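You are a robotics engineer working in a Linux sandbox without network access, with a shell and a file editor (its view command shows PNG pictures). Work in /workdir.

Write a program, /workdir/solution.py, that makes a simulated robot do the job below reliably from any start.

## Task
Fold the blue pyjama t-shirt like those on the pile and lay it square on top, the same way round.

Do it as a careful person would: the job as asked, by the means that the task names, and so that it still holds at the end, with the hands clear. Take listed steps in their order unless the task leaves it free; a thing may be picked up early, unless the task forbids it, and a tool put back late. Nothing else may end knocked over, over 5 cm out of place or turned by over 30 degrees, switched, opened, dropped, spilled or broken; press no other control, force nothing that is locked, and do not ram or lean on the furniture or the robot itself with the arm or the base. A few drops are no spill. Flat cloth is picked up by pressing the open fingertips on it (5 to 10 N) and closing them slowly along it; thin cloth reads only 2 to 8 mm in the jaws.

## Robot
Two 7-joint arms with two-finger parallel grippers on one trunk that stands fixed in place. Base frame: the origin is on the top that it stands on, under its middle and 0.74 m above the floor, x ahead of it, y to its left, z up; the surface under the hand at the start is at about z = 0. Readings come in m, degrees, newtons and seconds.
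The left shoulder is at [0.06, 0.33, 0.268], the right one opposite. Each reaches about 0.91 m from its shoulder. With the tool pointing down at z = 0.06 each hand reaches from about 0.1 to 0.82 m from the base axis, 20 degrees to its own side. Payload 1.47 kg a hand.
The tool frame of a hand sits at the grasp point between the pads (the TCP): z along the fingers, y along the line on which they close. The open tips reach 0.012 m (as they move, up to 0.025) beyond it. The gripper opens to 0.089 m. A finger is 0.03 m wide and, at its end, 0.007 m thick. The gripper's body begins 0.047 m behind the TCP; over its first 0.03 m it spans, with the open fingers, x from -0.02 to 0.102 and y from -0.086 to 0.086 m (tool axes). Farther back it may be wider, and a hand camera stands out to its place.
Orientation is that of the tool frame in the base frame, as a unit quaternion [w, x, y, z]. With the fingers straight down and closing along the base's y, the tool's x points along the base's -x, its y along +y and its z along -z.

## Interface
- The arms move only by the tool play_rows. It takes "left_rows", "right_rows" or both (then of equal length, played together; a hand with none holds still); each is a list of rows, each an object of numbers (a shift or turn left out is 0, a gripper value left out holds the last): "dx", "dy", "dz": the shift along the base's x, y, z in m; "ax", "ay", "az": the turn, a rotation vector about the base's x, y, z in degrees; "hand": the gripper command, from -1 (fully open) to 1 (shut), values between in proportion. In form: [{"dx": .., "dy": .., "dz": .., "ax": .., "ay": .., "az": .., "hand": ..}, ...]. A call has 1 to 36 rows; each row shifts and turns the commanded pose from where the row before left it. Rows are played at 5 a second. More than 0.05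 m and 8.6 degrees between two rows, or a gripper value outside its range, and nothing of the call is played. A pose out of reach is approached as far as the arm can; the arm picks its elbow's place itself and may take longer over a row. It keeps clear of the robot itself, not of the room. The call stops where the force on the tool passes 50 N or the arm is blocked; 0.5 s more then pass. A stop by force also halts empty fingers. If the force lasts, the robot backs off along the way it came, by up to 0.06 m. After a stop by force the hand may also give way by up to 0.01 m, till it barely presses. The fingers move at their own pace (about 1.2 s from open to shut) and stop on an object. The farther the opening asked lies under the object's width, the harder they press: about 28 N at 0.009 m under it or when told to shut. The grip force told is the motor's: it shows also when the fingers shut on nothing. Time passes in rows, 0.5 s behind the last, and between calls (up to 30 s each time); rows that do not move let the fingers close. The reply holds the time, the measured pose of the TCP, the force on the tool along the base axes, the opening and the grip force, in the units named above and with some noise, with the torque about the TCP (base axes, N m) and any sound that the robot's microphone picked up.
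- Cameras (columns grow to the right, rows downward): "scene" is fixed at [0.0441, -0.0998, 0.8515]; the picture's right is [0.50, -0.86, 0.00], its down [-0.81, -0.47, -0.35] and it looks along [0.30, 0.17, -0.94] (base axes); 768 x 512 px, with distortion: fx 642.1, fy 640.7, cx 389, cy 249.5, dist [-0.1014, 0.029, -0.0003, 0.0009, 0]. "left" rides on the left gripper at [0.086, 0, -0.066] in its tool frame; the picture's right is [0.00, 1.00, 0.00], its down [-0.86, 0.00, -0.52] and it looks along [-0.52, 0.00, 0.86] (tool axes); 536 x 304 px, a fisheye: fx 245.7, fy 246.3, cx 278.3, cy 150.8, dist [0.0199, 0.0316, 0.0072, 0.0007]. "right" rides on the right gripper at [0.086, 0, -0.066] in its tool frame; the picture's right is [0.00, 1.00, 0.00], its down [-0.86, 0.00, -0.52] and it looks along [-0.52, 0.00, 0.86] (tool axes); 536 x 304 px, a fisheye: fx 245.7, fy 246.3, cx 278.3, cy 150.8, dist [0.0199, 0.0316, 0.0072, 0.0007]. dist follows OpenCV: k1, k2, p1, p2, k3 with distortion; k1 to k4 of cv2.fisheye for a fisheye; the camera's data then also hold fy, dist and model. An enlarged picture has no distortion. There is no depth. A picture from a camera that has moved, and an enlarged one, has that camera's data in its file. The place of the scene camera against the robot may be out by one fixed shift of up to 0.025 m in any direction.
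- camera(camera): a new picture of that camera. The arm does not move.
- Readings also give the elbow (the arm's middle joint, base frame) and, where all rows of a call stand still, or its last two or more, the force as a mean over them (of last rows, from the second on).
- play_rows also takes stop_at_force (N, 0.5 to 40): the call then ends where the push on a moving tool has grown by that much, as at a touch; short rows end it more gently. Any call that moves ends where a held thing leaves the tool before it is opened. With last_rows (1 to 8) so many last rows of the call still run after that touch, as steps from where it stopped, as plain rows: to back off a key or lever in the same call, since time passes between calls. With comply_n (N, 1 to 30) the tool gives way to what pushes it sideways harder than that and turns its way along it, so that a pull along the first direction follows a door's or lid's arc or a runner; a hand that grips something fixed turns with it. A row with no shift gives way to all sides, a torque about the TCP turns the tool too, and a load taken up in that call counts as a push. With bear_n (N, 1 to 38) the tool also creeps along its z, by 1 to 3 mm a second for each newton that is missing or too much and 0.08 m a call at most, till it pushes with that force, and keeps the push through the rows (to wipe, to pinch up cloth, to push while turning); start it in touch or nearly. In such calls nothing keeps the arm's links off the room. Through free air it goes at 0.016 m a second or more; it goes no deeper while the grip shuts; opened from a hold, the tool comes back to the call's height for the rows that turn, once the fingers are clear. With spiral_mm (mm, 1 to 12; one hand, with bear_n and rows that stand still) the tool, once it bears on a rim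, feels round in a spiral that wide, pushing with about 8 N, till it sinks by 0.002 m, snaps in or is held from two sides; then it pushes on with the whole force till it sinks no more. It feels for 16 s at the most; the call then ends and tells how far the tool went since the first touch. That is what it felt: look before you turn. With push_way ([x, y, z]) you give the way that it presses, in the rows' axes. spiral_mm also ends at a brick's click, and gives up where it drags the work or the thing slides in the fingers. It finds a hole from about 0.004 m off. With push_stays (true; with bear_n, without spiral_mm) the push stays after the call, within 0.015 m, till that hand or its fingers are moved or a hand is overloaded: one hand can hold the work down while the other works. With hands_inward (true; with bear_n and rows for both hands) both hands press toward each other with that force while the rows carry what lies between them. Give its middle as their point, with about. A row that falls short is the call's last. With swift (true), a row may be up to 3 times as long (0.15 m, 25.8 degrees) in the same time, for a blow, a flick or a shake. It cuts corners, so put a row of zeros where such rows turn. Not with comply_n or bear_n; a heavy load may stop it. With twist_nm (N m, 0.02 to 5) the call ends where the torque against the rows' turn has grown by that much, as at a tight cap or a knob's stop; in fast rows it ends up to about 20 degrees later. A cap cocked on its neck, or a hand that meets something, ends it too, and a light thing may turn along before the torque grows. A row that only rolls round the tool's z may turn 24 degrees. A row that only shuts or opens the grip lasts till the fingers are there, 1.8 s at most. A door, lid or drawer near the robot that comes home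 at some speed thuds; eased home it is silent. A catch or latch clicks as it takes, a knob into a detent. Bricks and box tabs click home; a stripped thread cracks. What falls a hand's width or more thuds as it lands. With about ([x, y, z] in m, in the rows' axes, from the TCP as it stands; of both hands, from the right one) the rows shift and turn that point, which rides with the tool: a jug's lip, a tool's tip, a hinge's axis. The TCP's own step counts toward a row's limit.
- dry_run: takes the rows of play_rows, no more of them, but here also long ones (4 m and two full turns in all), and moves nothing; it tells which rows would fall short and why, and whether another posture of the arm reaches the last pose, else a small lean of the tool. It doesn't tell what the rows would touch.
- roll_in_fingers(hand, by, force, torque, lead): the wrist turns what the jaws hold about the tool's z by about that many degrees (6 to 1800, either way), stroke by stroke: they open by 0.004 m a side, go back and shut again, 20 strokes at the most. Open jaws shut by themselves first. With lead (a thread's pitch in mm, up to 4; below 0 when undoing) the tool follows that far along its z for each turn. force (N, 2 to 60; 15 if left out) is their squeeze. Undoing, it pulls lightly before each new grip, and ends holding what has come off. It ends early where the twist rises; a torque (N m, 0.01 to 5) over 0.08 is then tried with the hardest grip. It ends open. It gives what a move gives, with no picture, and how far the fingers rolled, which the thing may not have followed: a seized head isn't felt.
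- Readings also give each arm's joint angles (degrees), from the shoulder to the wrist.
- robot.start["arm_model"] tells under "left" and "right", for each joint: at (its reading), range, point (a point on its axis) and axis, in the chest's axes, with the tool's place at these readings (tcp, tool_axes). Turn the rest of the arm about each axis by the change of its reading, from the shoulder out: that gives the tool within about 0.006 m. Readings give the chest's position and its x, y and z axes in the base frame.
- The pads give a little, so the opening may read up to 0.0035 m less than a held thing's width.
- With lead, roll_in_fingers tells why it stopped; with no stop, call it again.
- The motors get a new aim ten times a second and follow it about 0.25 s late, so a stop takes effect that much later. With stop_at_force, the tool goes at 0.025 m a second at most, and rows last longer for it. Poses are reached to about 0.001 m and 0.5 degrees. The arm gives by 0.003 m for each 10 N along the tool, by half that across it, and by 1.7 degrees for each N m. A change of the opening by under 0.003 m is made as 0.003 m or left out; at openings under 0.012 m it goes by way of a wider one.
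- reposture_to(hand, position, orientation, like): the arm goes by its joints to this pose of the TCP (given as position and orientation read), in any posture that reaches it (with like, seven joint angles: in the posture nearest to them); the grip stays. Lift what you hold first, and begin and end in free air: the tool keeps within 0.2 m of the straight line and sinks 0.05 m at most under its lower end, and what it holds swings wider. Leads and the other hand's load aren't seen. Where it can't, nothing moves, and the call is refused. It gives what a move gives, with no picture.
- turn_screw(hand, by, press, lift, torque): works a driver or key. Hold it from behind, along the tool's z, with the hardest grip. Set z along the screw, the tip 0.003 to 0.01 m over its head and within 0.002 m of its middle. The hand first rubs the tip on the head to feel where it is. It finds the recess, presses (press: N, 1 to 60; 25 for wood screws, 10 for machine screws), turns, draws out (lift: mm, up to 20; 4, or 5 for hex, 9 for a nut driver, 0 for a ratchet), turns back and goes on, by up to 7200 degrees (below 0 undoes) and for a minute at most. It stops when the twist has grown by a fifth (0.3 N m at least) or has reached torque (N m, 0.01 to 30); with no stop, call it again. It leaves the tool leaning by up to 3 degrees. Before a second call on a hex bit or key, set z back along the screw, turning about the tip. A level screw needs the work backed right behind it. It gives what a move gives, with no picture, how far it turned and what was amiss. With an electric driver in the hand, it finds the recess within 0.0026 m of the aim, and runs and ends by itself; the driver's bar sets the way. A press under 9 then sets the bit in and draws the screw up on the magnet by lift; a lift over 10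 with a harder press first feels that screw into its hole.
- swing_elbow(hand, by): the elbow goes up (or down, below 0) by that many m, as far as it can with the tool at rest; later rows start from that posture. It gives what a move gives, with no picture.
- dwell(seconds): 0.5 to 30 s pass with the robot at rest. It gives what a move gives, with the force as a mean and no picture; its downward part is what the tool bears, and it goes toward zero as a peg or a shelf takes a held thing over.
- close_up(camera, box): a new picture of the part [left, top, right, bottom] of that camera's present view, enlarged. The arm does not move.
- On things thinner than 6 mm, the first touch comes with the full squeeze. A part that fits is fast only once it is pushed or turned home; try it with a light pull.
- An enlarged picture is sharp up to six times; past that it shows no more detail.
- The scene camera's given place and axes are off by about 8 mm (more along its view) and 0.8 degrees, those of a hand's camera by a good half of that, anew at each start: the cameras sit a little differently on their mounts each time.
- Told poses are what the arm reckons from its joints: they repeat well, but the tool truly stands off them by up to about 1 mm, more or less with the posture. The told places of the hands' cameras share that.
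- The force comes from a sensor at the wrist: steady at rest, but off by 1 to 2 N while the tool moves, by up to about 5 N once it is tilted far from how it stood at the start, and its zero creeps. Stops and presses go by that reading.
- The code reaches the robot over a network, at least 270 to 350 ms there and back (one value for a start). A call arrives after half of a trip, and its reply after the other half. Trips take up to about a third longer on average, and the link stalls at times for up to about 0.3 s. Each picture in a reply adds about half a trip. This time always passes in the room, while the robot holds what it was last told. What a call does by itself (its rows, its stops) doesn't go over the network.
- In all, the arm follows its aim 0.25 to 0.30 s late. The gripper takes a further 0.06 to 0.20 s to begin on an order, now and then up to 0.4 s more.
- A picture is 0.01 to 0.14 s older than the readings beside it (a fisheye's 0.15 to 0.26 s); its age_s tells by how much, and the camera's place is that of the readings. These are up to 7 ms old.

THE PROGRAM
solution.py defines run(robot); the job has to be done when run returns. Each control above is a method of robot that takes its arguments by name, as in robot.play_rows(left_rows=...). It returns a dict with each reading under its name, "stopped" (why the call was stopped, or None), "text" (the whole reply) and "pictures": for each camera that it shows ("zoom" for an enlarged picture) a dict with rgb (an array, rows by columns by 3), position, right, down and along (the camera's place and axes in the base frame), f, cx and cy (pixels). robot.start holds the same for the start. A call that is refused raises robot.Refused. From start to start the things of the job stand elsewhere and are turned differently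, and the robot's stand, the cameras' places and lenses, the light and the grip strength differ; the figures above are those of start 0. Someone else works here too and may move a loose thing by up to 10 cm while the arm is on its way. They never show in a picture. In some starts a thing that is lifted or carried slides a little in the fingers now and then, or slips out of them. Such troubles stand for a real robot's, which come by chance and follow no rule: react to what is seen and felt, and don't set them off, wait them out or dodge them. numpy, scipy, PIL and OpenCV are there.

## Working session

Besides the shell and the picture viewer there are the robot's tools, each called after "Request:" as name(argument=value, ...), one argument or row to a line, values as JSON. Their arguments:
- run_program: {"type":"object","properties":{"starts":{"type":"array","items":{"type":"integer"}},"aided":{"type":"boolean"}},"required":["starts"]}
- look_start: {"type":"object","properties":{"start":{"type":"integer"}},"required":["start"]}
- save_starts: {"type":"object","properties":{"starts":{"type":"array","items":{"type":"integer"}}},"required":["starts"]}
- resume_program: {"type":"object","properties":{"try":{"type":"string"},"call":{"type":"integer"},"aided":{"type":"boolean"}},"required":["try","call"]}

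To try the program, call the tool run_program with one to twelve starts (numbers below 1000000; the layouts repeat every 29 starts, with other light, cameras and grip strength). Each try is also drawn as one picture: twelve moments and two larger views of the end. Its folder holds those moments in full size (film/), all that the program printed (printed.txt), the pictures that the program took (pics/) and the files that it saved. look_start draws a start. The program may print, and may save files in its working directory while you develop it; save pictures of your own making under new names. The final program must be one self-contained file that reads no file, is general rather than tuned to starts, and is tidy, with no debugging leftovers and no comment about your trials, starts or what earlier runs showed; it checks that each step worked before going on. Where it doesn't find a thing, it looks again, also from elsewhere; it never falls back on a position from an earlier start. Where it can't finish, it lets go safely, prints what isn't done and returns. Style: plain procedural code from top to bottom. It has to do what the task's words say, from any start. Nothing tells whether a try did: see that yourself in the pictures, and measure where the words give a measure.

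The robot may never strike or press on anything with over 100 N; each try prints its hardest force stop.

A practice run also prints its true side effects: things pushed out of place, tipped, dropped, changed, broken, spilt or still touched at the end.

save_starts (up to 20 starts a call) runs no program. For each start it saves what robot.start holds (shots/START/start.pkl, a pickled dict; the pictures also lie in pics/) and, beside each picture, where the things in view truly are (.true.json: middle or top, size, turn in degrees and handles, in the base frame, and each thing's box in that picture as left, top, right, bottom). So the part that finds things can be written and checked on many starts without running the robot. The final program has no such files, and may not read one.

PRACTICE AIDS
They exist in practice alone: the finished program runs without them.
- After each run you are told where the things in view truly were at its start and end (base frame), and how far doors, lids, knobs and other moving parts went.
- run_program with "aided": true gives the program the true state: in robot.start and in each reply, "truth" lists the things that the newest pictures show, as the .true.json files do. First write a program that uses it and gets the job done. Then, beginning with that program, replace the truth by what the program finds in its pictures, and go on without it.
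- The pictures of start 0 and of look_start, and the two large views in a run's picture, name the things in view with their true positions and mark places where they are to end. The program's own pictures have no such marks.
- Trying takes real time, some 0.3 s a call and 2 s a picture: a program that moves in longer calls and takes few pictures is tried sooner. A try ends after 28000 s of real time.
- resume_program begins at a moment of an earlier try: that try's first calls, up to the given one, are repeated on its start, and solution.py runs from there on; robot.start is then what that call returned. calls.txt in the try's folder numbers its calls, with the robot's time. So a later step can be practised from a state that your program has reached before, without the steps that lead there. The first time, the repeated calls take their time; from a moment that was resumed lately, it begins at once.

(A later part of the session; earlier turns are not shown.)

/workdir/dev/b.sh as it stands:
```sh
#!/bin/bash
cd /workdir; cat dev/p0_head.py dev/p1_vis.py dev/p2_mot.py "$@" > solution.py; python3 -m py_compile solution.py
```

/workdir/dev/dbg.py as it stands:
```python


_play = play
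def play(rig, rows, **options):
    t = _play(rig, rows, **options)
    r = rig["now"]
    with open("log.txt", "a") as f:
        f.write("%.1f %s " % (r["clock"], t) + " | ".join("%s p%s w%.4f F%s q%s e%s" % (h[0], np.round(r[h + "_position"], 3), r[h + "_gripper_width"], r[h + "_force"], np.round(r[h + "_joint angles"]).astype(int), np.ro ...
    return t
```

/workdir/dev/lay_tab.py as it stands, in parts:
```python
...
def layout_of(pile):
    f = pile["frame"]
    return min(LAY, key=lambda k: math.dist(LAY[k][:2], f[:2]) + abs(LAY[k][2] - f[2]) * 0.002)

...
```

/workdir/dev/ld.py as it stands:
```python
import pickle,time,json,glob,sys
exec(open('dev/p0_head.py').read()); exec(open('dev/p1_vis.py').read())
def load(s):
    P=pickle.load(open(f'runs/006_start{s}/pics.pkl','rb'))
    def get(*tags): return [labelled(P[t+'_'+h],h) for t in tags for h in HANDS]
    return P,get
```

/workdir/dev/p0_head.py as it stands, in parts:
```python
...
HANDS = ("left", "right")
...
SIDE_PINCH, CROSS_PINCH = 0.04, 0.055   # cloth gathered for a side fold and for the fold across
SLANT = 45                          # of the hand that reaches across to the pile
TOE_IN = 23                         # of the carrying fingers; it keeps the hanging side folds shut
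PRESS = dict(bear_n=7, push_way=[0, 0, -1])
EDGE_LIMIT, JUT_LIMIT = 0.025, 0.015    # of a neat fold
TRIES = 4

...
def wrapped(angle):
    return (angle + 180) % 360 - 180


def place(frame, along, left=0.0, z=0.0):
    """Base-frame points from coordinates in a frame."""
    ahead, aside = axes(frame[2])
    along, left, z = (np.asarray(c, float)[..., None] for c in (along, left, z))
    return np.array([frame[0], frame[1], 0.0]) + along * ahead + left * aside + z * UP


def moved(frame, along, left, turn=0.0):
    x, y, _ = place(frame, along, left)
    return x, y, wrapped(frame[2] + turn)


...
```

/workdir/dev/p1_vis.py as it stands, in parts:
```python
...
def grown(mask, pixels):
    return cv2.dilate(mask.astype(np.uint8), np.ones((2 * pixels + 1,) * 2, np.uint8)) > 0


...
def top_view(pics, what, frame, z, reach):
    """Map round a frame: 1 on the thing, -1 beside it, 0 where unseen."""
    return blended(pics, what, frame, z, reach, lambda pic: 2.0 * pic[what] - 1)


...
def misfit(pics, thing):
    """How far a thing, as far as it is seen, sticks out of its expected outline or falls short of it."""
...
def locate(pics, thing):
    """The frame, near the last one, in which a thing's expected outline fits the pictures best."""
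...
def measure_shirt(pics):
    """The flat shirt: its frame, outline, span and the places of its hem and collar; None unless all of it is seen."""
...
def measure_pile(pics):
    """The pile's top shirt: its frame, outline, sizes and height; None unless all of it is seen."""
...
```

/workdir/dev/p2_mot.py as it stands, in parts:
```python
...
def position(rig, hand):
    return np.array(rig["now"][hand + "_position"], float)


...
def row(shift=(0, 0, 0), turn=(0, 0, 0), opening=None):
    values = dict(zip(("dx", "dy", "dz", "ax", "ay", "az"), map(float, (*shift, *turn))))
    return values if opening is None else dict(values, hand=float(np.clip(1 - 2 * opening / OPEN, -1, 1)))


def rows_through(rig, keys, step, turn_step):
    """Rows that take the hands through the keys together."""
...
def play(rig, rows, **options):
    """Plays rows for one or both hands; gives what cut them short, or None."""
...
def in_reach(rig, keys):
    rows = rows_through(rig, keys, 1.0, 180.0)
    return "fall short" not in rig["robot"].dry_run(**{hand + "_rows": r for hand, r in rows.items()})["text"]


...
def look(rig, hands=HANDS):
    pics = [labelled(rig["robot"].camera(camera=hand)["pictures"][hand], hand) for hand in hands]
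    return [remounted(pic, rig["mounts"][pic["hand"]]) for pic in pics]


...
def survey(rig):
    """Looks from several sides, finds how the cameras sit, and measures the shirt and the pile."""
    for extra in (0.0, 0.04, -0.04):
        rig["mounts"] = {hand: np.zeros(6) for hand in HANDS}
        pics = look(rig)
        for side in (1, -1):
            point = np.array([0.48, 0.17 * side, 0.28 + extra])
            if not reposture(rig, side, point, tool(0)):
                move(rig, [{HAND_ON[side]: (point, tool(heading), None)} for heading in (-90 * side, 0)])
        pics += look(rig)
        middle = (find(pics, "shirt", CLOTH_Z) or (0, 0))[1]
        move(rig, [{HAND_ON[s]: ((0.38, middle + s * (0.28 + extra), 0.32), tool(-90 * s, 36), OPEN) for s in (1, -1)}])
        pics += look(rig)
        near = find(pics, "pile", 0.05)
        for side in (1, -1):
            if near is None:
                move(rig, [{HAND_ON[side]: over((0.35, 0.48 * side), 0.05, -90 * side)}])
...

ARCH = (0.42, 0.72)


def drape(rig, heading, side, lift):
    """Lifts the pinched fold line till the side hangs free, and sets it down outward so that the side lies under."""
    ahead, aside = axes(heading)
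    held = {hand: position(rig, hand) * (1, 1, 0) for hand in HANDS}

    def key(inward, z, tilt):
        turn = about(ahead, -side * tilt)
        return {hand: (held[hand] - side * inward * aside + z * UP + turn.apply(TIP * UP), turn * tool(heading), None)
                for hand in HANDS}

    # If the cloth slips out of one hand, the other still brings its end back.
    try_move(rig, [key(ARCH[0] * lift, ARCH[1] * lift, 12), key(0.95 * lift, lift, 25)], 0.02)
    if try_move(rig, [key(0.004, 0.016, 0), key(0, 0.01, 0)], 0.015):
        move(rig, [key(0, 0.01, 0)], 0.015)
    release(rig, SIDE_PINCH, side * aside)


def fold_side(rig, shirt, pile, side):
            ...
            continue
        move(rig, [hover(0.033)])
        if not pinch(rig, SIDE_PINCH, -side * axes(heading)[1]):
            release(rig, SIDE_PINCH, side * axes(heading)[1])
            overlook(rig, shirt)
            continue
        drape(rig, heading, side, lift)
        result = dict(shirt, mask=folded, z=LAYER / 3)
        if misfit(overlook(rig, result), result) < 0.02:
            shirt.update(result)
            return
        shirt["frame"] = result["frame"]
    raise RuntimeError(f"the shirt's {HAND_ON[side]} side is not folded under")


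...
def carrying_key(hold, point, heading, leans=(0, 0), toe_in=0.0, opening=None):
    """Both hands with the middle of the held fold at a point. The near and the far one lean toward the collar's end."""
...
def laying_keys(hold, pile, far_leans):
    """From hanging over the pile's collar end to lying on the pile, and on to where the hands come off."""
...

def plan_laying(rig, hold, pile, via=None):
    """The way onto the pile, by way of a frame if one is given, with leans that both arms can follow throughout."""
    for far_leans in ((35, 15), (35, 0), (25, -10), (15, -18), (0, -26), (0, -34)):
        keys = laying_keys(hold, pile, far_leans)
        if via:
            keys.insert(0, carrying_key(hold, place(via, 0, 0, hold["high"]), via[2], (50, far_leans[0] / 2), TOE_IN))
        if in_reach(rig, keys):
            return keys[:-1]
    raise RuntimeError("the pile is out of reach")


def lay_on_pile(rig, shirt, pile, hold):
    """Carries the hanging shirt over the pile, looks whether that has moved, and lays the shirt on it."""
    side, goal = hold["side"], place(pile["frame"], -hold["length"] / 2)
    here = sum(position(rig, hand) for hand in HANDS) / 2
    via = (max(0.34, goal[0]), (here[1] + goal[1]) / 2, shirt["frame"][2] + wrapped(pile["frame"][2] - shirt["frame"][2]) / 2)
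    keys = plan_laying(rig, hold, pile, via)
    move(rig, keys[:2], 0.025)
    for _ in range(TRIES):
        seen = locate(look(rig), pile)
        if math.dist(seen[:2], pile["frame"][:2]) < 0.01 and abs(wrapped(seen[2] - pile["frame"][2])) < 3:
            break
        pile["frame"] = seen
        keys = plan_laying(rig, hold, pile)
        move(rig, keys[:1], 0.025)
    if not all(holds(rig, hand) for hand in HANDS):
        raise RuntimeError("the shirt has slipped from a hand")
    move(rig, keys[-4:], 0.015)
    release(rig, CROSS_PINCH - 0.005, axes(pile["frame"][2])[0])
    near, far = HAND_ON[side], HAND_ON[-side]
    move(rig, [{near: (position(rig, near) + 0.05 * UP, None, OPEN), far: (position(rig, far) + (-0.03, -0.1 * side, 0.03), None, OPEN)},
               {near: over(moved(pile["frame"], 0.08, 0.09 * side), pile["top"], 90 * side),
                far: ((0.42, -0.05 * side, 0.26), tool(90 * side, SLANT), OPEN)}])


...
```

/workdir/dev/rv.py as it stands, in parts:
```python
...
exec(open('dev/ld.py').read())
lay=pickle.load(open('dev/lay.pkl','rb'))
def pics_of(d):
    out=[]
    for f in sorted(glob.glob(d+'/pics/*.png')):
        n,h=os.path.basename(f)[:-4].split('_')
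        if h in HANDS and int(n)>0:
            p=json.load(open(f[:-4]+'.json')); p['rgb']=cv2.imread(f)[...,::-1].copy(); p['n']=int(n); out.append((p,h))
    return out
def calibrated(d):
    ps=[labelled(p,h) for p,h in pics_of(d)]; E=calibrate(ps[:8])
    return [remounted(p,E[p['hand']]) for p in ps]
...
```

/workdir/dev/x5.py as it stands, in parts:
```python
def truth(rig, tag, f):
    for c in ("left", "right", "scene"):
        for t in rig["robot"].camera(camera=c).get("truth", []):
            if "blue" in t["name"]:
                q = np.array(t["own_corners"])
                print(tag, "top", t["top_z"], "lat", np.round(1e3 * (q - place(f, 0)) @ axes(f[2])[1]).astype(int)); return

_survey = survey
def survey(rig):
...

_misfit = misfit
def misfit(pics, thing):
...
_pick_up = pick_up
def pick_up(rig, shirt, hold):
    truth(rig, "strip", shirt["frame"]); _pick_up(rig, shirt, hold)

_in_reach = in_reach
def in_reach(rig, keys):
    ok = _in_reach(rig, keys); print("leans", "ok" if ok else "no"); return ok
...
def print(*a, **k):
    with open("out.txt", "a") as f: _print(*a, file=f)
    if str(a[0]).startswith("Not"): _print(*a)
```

View /workdir/dev/o.png

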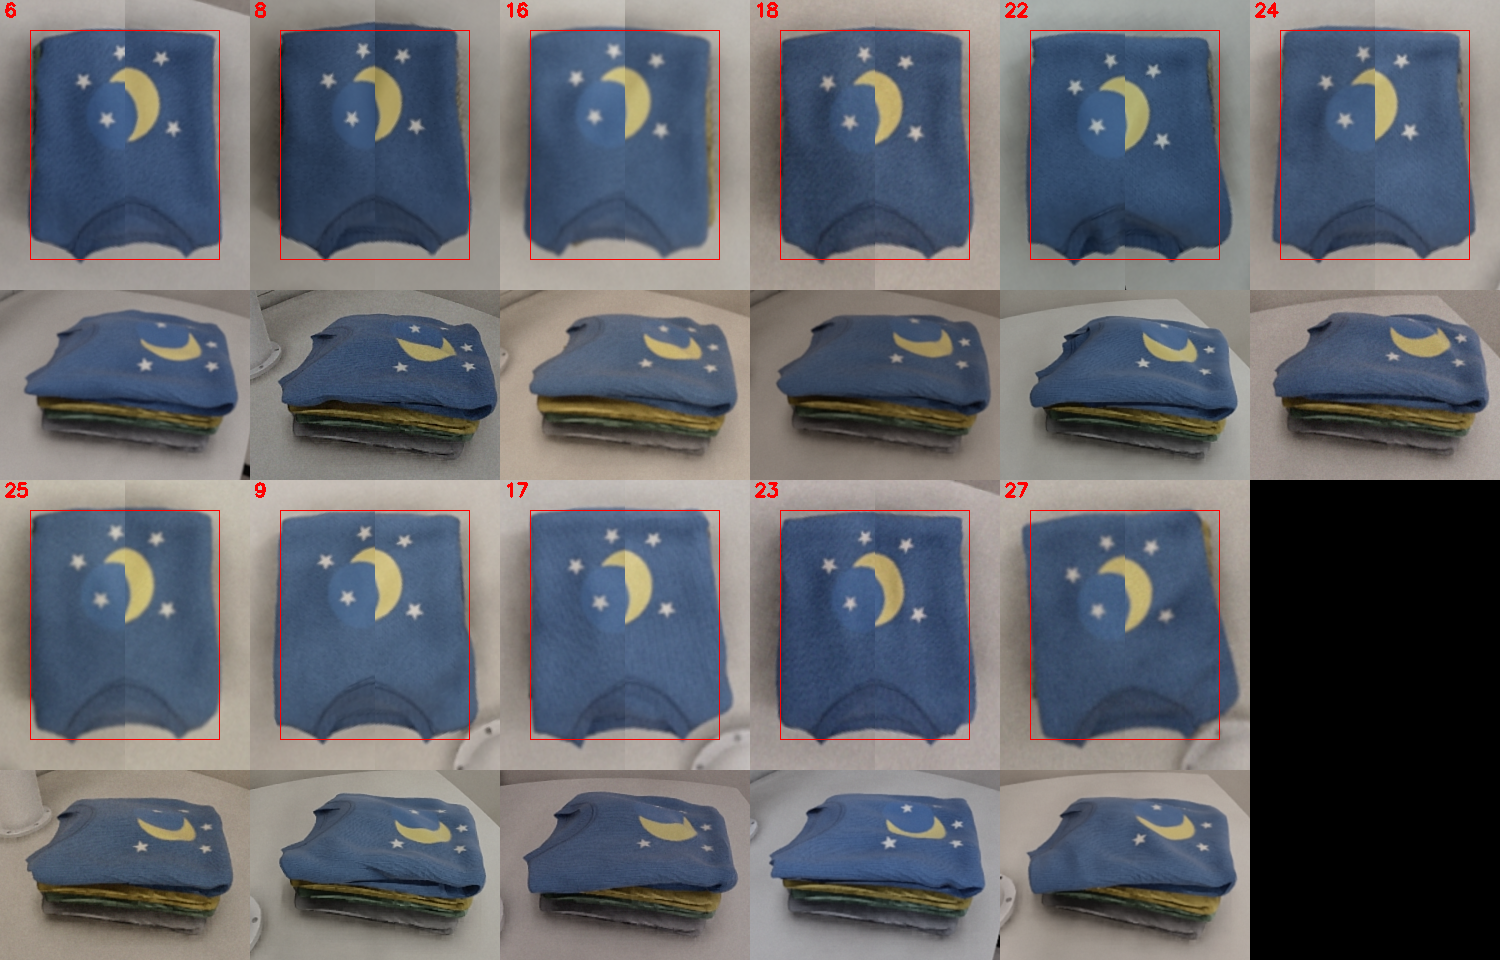

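```bash
cd /workdir; tail -12 runs/014_start14/calls.txt; tail -6 runs/014_start14/log.txt | cut -c1-330; grep -n "" runs/014_start27/calls.txt | sed -n 48,60p
```

```text
50 95.9 s play_rows
51 99.4 s play_rows
52 99.8 s dry_run
53 100.1 s dry_run
54 100.4 s dry_run
55 100.8 s dry_run
56 101.2 s dry_run
57 101.5 s dry_run
58 112.9 s play_rows
59 114.7 s play_rows
60 116.6 s play_rows
61 118.5 s play_rows
95.9 None l p[0.328 0.021 0.03 ] w0.0076 F[-2.9, 0.3, 8.1] q[ 33  11  16 142  -7  27 148] e[0.14 0.26 0.55] | r p[ 0.338 -0.108  0.031] w0.0072 F[-5.4, -2.0, 8.9] q[  56    9  -36  154   89   48 -154] e[ 0.13 -0.28  0.55]
99.4 None l p[0.418 0.07  0.304] w0.0072 F[-0.3, -2.9, -0.2] q[ 10  11   9  96  30  99 104] e[0.16 0.3  0.55] | r p[ 0.414 -0.084  0.307] w0.0072 F[-2.4, 0.5, -4.4] q[  48  -20  -38  140   64   65 -117] e[ 0.04 -0.4   0.56]
112.9 None l p[0.419 0.069 0.046] w0.0072 F[0.1, -2.7, 1.0] q[ 13  30   9 112  30  68  89] e[0.25 0.28 0.5 ] | r p[ 0.414 -0.084  0.05 ] w0.0072 F[-2.2, 0.8, -3.7] q[  44   30  -38  138   95   84 -161] e[ 0.21 -0.23  0.5 ]
114.7 None l p[0.419 0.07  0.045] w0.0547 F[-0.5, -0.5, 0.7] q[ 13  30   9 112  30  68  89] e[0.25 0.28 0.49] | r p[ 0.414 -0.086  0.049] w0.0547 F[-2.0, -2.0, -3.9] q[  44   30  -38  138   95   84 -161] e[ 0.22 -0.23  0.5 ]
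116.6 None l p[0.419 0.07  0.165] w0.0551 F[-0.1, -0.3, -0.3] q[ 12  18   9 109  30  82  96] e[0.19 0.29 0.53] | r p[ 0.414 -0.086  0.049] w0.0547 F[-2.1, -2.0, -4.1] q[  44   30  -38  138   95   84 -161] e[ 0.22 -0.23  0.5 ]
118.5 None l p[0.419 0.07  0.165] w0.0551 F[-0.1, -0.3, -0.4] q[ 12  18   9 109  30  82  96] e[0.2  0.29 0.53] | r p[ 0.414 -0.086  0.17 ] w0.0547 F[-2.1, -1.6, -4.4] q[  50    4  -44  143   81   73 -144] e[ 0.12 -0.31  0.56]
48:48 83.6 s play_rows
49:49 85.4 s play_rows
50:50 88.5 s play_rows
51:51 91.9 s play_rows
52:52 92.2 s dry_run
53:53 97.0 s play_rows
54:54 97.3 s camera
55:55 97.8 s camera
56:56 98.4 s dry_run
57:57 99.6 s play_rows
58:58 99.9 s camera
59:59 100.3 s camera
60:60 105.6 s play_rows
```

```bash
cd /workdir; cat > dev/t13.py <<'E'
exec(open('dev/rv.py').read().split("if __name__")[0])
ims=[]
for r,s in ((14,27),(14,22),(14,9),(14,6)):
    d='runs/%03d_start%d'%(r,s); ps=calibrated(d); pile=measure_pile(ps[:8])
    calls=[l.split() for l in open(d+'/calls.txt')]
    n=[int(c[0]) for c in calls if c[3]=='dry_run'][0]
    cams=[p for p in ps if p['position'][2]>0.3 and p['n']>=0]
    print(s,[(p['n'],p['hand'][0]) for p in ps][-12:], n)
E
python3 dev/t13.py; ls runs/014_start27/pics | grep png | tr '\n' ' '
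```

```text
27 [(50, 'r'), (51, 'l'), (58, 'l'), (59, 'r'), (68, 'l'), (69, 'r'), (72, 'l'), (73, 'r'), (78, 'l'), (81, 'l'), (84, 'l'), (85, 'r')] 52
22 [(39, 'r'), (50, 'l'), (51, 'r'), (52, 'l'), (59, 'l'), (60, 'r'), (69, 'l'), (70, 'r'), (76, 'l'), (78, 'l'), (82, 'l'), (83, 'r')] 52
9 [(38, 'r'), (49, 'l'), (50, 'r'), (51, 'l'), (58, 'l'), (59, 'r'), (69, 'l'), (70, 'r'), (75, 'l'), (78, 'l'), (81, 'l'), (82, 'r')] 52
6 [(39, 'r'), (50, 'l'), (51, 'r'), (52, 'l'), (59, 'l'), (60, 'r'), (71, 'l'), (72, 'r'), (78, 'l'), (80, 'l'), (84, 'l'), (85, 'r')] 52
000_left.png 000_right.png 000_scene.png 001_left.png 002_right.png 006_left.png 007_right.png 010_left.png 011_right.png 013_left.png 014_right.png 019_left.png 020_right.png 031_left.png 032_right.png 037_left.png 038_right.png 049_left.png 050_right.png 051_left.png 058_left.png 059_right.png 068_left.png 069_right.png 072_left.png 073_right.png 078_left.png 081_left.png 084_left.png 085_right.png 
```

```bash
cd /workdir; cat > dev/t13.py <<'E'
exec(open('dev/rv.py').read().split("if __name__")[0])
rows=[]
for s in (27,22):
    d='runs/014_start%d'%s; ps=calibrated(d); pile=measure_pile(ps[:8]); sh=measure_shirt(ps[:8])
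    c=[p for p in ps if 64<p['n']<71][:2]
    print(s, np.round(pile['frame'],3), np.round(locate(c,pile),3), 'misfit', misfit(c,pile), lay[s])
    v=top_view(c,'pile',pile['frame'],pile['z'],0.18); im=np.dstack([((v+1)*127).astype(np.uint8)]*3); im[pile['mask']&~ndimage.binary_erosion(pile['mask'])]=(255,0,0)
    st=[p for p in ps if 48<p['n']<53 and p['hand']=='right'][0]
    rows.append(np.hstack([c[0]['rgb'],c[1]['rgb'],cv2.resize(im[::-1,::-1],(304,304)),st['rgb'][:,100:436]]))
cv2.imwrite('dev/o2.png',np.vstack(rows)[...,::-1])
E
python3 dev/t13.py
```

```text
27 [  0.283   0.363 -18.843] [  0.284   0.363 -14.343] misfit 0.013142135623730952 (0.283, 0.365, -21.0)
22 [  0.327   0.43  -23.514] [  0.329   0.431 -21.764] misfit 0.007246211251235321 (0.329, 0.43, -25)
```

View /workdir/dev/o2.png

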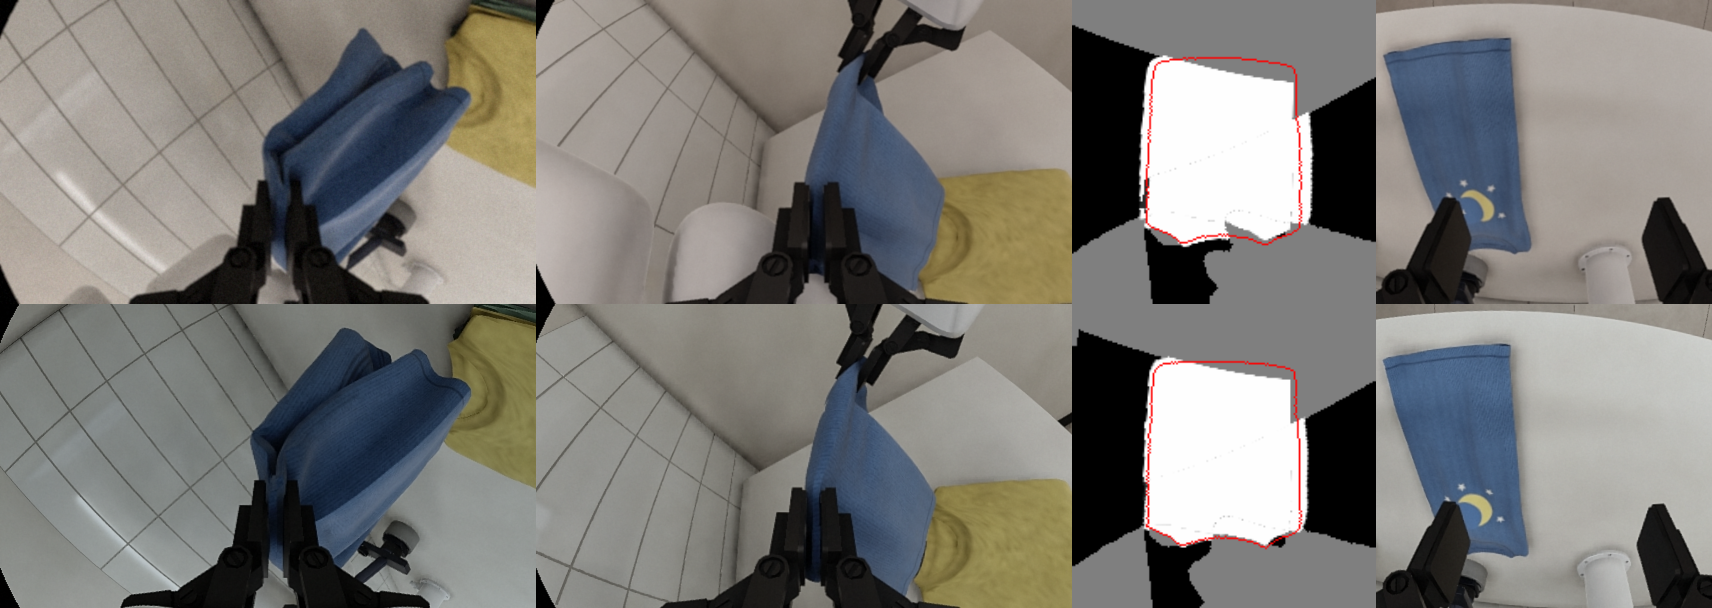

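```bash
cd /workdir; cat > dev/t14.py <<'E'
exec(open('dev/rv.py').read().split("if __name__")[0])
from multiprocessing import Pool
def one(d):
    s=int(d.split('start')[1]); ps=calibrated(d); pile=measure_pile(ps[:8])
    c=[p for p in ps if 64<p['n']<75 and 0.3<p['position'][2]<0.42 and p['position'][1]>0.15][:2]
    if len(c)<2 or c[0]['hand']==c[1]['hand']: return d,None
    out=[d[5:], 'survey %.1f'%(pile['frame'][2]-lay[s%29][2]), 'misfit %.3f'%misfit(c,pile)]
    for g in (0,2,3):
        big=dict(pile,mask=grown(pile['mask'],g) if g else pile['mask'])
        f=locate(c,big); out.append('g%d %.0f %.1f'%(g,1e3*math.dist(f[:2],lay[s%29][:2]),f[2]-lay[s%29][2]))
    return out
with Pool(6) as P:
    for r in P.map(one,sorted(glob.glob('runs/014_start*'))+sorted(glob.glob('runs/013_start*'))): print(*r)
a=[[p for p,h in pics_of('runs/014_start%d'%s) if h==k][-1]['rgb'] for s in (22,24) for k in HANDS]
cv2.imwrite('dev/o2.png',cv2.resize(np.vstack([np.hstack([a[0][:,130:430],a[1][:,130:430],a[2][:,130:430],a[3][:,130:430]])])[:230],None,fx=1.3,fy=1.3)[...,::-1])
E
python3 dev/t14.py
```

```text
runs/014_start14 None
014_start16 survey 0.4 misfit 0.009 g0 1 0.4 g2 6 -0.8 g3 8 -2.1
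014_start17 survey 1.4 misfit 0.007 g0 2 1.4 g2 5 -1.1 g3 7 -2.8
014_start18 survey 1.2 misfit 0.007 g0 2 1.2 g2 4 -0.1 g3 6 -0.8
014_start22 survey 1.5 misfit 0.007 g0 1 3.2 g2 4 1.5 g3 5 1.5
014_start23 survey 1.0 misfit 0.007 g0 0 1.0 g2 5 -0.0 g3 8 -1.3
014_start24 survey 1.0 misfit 0.005 g0 2 1.0 g2 5 -1.7 g3 7 -2.7
014_start25 survey 0.7 misfit 0.007 g0 1 0.7 g2 6 -2.0 g3 9 -3.0
014_start27 survey 2.2 misfit 0.013 g0 2 6.7 g2 6 5.2 g3 7 3.7
014_start6 survey 1.0 misfit 0.007 g0 3 2.3 g2 2 1.0 g3 4 0.0
014_start8 survey 1.4 misfit 0.003 g0 2 1.4 g2 3 -0.1 g3 5 -0.1
014_start9 survey 1.6 misfit 0.005 g0 4 0.9 g2 3 -0.4 g3 3 -2.6
runs/013_start0 None
runs/013_start11 None
runs/013_start12 None
runs/013_start13 None
runs/013_start19 None
runs/013_start2 None
runs/013_start21 None
runs/013_start26 None
runs/013_start28 None
runs/013_start3 None
runs/013_start4 None
runs/013_start5 None
```

View /workdir/dev/o2.png

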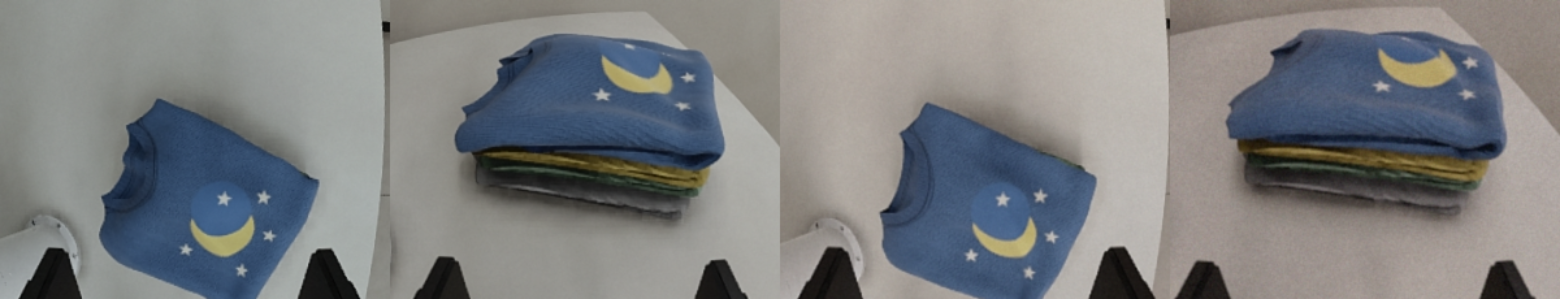

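```bash
cd /workdir; python3 - <<'E'
s=open('dev/p2_mot.py').read()
s=s.replace('''        seen = locate(look(rig), pile)
        if math.dist(seen[:2], pile["frame"][:2]) < 0.01 and abs(wrapped(seen[2] - pile["frame"][2])) < 3:
            break
        pile["frame"] = seen
''','''        pics = look(rig)
        if misfit(pics, pile) < MISFIT_LIMIT:
            break
        pile["frame"] = locate(pics, pile)
''').replace("result), result) < 0.02:","result), result) < MISFIT_LIMIT:")
s=s.replace('''ARCH = (0.42, 0.72)


''','').replace("key(ARCH[0] * lift, ARCH[1] * lift, 12)","key(0.42 * lift, 0.72 * lift, 12)")
open('dev/p2_mot.py','w').write(s)
s=open('dev/p0_head.py').read()
s=s.replace("TRIES = 4","MISFIT_LIMIT = 0.02                 # between a seen outline and the expected one\nTRIES = 4")
open('dev/p0_head.py','w').write(s)
E
cat > dev/x6.py <<'E'


def probe(rig, f, far_leans):
    hold = dict(side=1, apart=0.0645, length=0.228, high=0.29); pile = dict(frame=f, top=0.062)
    goal = place(f, -0.114); here = sum(position(rig, h) for h in HANDS) / 2
    via = (max(0.34, goal[0]), (here[1] + goal[1]) / 2, 4 + (f[2] - 4) / 2)
    keys = laying_keys(hold, pile, far_leans)
    keys.insert(0, carrying_key(hold, place(via, 0, 0, hold["high"]), via[2], (50, far_leans[0] / 2), TOE_IN))
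    return rig["robot"].dry_run(**{h + "_rows": r for h, r in rows_through(rig, keys, 1.0, 180.0).items()})["text"]

def run(robot):
    rig = dict(robot=robot, now=robot.start)
    for leans in ((35, 15), (45, 15), (55, 15), (35, 30), (50, 30), (65, 40), (25, -10)):
        print(leans, probe(rig, (0.286, 0.419, -28), leans)[:330].replace("\n", " "))
E
dev/b.sh dev/x6.py
```

```text
(no output)
```

Request:
resume_program(
  try="014_start14",
  call=51,
)

```text
start 14: the program ran to its end; ended at 102 s after 7 calls; force stops 0; side effects: pj top is still touched; picture: runs/015_start14/film.png
truly, at the start (base frame, m): blue pyjama t-shirt middle [0.284, -0.05, 0.002], its own corners (two of the hem, then the upper outer ends) [[0.526, -0.2, 0.002], [0.503, 0.132, 0.002], [0.152, 0.193, 0.003], [0.187, -0.31, 0.003]], the middle of its top edge [0.081, -0.065, 0.002], 100% lying open; folded yellow t-shirt middle [0.286, 0.419, 0.052], turned 61.0 degrees
truly, at the end (base frame, m): blue pyjama t-shirt middle [0.405, -0.006, 0.206], its own corners (two of the hem, then the upper outer ends) [[0.429, -0.023, 0.109], [0.407, 0.007, 0.11], [0.438, -0.006, 0.156], [0.382, 0.017, 0.16]], the middle of its top edge [0.374, -0.002, 0.094], 10% lying open
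(35, 15) left hand would fall short: row 4 (row 4: the arm would meet the other arm; short by 0.124 m and 9.0 degrees; another posture of the arm reaches the last pose) right hand would fall short: row 3, 4 (row 3: the arm would meet the other arm; short by 0.028 m and 0.0 degrees; another posture of the arm reaches the last pose)
(45, 15) right hand would fall short: row 3 (row 3: the arm would meet the other arm; short by 0.017 m and 0.0 degrees; another posture of the arm reaches the last pose)
(55, 15) right hand would fall short: row 3 (row 3: the arm would meet the other arm; short by 0.005 m and 0.0 degrees; another posture of the arm reaches the last pose)
(35, 30) left hand would fall short: row 4 (row 4: the arm would meet the other arm; short by 0.108 m and 8.0 degrees; another posture of the arm reaches the last pose) right hand would fall short: row 3, 4 (row 3: the arm would meet the other arm; short by 0.028 m and 0.0 degrees; another posture of the arm reaches the last pose)
(50, 30) right hand would fall short: row 3, 4 (row 3: the arm would meet the other arm; short by 0.028 m and 0.0 degrees; another posture of the arm reaches the last pose)
(65, 40) every row is in reach
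(25, -10) left hand would fall short: row 4 (row 4: the arm would meet the other arm; short by 0.13 m and 13.0 degrees; another posture of the arm reaches the last pose) right hand would fall short: row 2, 3, 4 (row 2: the arm would meet the other arm; short by 0.011 m and 1.0 degrees; another posture of the arm reaches the last pose)
```

```bash
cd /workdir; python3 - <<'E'
import pickle
l=pickle.load(open('dev/lay.pkl','rb'))
s=open('dev/x6.py').read()
s=s[:s.index("def run")]+'''def run(robot):
    rig = dict(robot=robot, now=robot.start)
    L = %r
    for k, f in L:
        f = moved((f[0], f[1], f[2] + 1), 0, 0.015); out = ""
        for leans in ((80, 50), (65, 40), (50, 20), (35, 15), (35, 0), (25, -10), (10, -20), (0, -34)):
            t = probe(rig, f, leans)
            out += "+" if "fall short" not in t else ("c" if "meet" in t else "j" if "joint" in t else "r")
        print(k, out, end=" | ")
''' % ([(k,l[k]) for k in (14,22,24,10,17,9,27,1,7,0,28,13,15,12,8,18,6,16,25,23)]+[('a',(.22,.45,-29)),('b',(.29,.5,-29)),('c',(.2,.35,0)),('d',(.42,.5,16)),('e',(.45,.42,0))])
open('dev/x6.py','w').write(s)
E
dev/b.sh dev/x6.py
```

```text
(no output)
```

Request:
resume_program(
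  try="014_start14",
  call=51,
)

```text
start 14: the program ran to its end; ended at 171 s after 200 calls; force stops 0; side effects: pj top is still touched; picture: runs/016_start14/film.png
truly, at the start (base frame, m): blue pyjama t-shirt middle [0.284, -0.05, 0.002], its own corners (two of the hem, then the upper outer ends) [[0.526, -0.2, 0.002], [0.503, 0.132, 0.002], [0.152, 0.193, 0.003], [0.187, -0.31, 0.003]], the middle of its top edge [0.081, -0.065, 0.002], 100% lying open; folded yellow t-shirt middle [0.286, 0.419, 0.052], turned 61.0 degrees
truly, at the end (base frame, m): blue pyjama t-shirt middle [0.405, -0.006, 0.206], its own corners (two of the hem, then the upper outer ends) [[0.429, -0.023, 0.109], [0.407, 0.007, 0.11], [0.438, -0.006, 0.156], [0.382, 0.017, 0.16]], the middle of its top edge [0.374, -0.002, 0.094], 10% lying open
14 ++cccccc | 22 +++++ccc | 24 ++++++cc | 10 ++++++cc | 17 ++++++cc | 9 +++++ccc | 27 ++++++cc | 1 r+++++++ | 7 ++++++cc | 0 ++++++cc | 28 ++++++++ | 13 +++++++c | 15 rr++++++ | 12 rrrr++++ | 8 rrrrr+++ | 18 rrrr++++ | 6 rrrrr+++ | 16 rrrrr+++ | 25 rrrr++++ | 23 rrrr++++ | a cccccccc | b ++cccccc | c cccccccc | d rrrrrrrr | e rrrr++++ |
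```

```bash
cd /workdir; python3 - <<'E'
s=open('dev/p2_mot.py').read()
a=s.index("def plan_laying"); b=s.index("def lay_on_pile")
s=s[:a]+'''def plan_laying(rig, hold, pile, via=None):
    """The way onto the pile, by way of a frame if one is given, that both arms can follow, if possible with room to spare."""
    def way(outward, far_leans):
        keys = laying_keys(hold, dict(pile, frame=moved(pile["frame"], 0, outward * hold["side"])), far_leans)
        if via:
            keys.insert(0, carrying_key(hold, place(via, 0, 0, hold["high"]), via[2], (50, far_leans[0] / 2), TOE_IN))
        return keys

    for spare in (0.015, 0.0):
        for far_leans in FAR_LEANS:
            if all(in_reach(rig, way(outward, far_leans)) for outward in (spare, 0.0)):
                return way(0.0, far_leans)[:-1]
    raise RuntimeError("the pile is out of reach")


'''+s[b:]
open('dev/p2_mot.py','w').write(s)
s=open('dev/p0_head.py').read()
s=s.replace("PRESS = dict(","""# That hand's lean at the start and the end of laying: more keeps it off the other arm, less reaches farther.
FAR_LEANS = ((50, 20), (65, 40), (35, 0), (25, -10), (10, -20), (0, -34), (80, 50))
PRESS = dict(""",1)
s=s.replace('''SLANT = 45                          # of the hand that reaches across to the pile
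TOE_IN = 23                         # of the carrying fingers; it keeps the hanging side folds shut
''','''TOE_IN = 23                         # of the carrying fingers; it keeps the hanging side folds shut
SLANT = 45                          # of the far hand, which reaches across to the pile
''')
open('dev/p0_head.py','w').write(s)

s=open('dev/x5.py').read()
a=s.index("_survey = survey"); b=s.index("_misfit = misfit")
s=s[:a]+'''FAULT = {0: "slip1sh", 2: "slip2hem", 3: "slip2sh", 4: "shirt0", 5: "shirt2", 7: "pile", 20: "pile2", 19: "nopinch", 26: "carry"}
F = {}
_survey = survey
def survey(rig):
    shirt, pile = _survey(rig)
    F["f"] = FAULT.get(layout_of(pile)); print("V", F["f"])
    if F["f"] == "shirt0": shirt["frame"] = moved(shirt["frame"], 0.05, -0.07, 12)
    if F["f"] == "pile": pile["frame"] = moved(pile["frame"], 0.06, -0.07, 12)
    if F["f"] == "pile2": pile["frame"] = moved(pile["frame"], -0.08, 0.05, -10)
    return shirt, pile

def lose(rig, hand):
    play(rig, {hand: [row(opening=0.02)] + [row()] * 2 + [row(opening=0)]}); F["f"] = None; print("lost", hand)

_drape, _try_move, _pinch = drape, try_move, pinch
def drape(rig, heading, side, lift):
    F["hand"] = {("slip1sh", 1): "right", ("slip2hem", -1): "right", ("slip2sh", -1): "left"}.get((F["f"], side))
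    _drape(rig, heading, side, lift)

def try_move(rig, keys, step=0.048):
    hand = F.pop("hand", None)
    if hand:
        _try_move(rig, keys[:1], step); lose(rig, hand); return "slip"
    return _try_move(rig, keys, step)

def pinch(rig, opening, way):
    ok = _pinch(rig, opening, way)
    if F["f"] == "nopinch" and opening == CROSS_PINCH: F["f"] = None; return False
    if not ok: print("pinch failed", [rig["now"][h + "_gripper_width"] for h in HANDS])
    return ok

'''+s[b:]
s=s.replace('''truth(rig, "strip", shirt["frame"]); _pick_up(rig, shirt, hold)''','''truth(rig, "strip", shirt["frame"])
    if F["f"] == "shirt2": shirt["frame"] = moved(shirt["frame"], 0.04, 0.06, -8)
    _pick_up(rig, shirt, hold)
    if F["f"] == "carry": lose(rig, "right")''')
open('dev/x7.py','w').write(s)
E
dev/b.sh dev/dbg.py dev/lay_tab.py dev/x7.py
```

```text
(no output)
```

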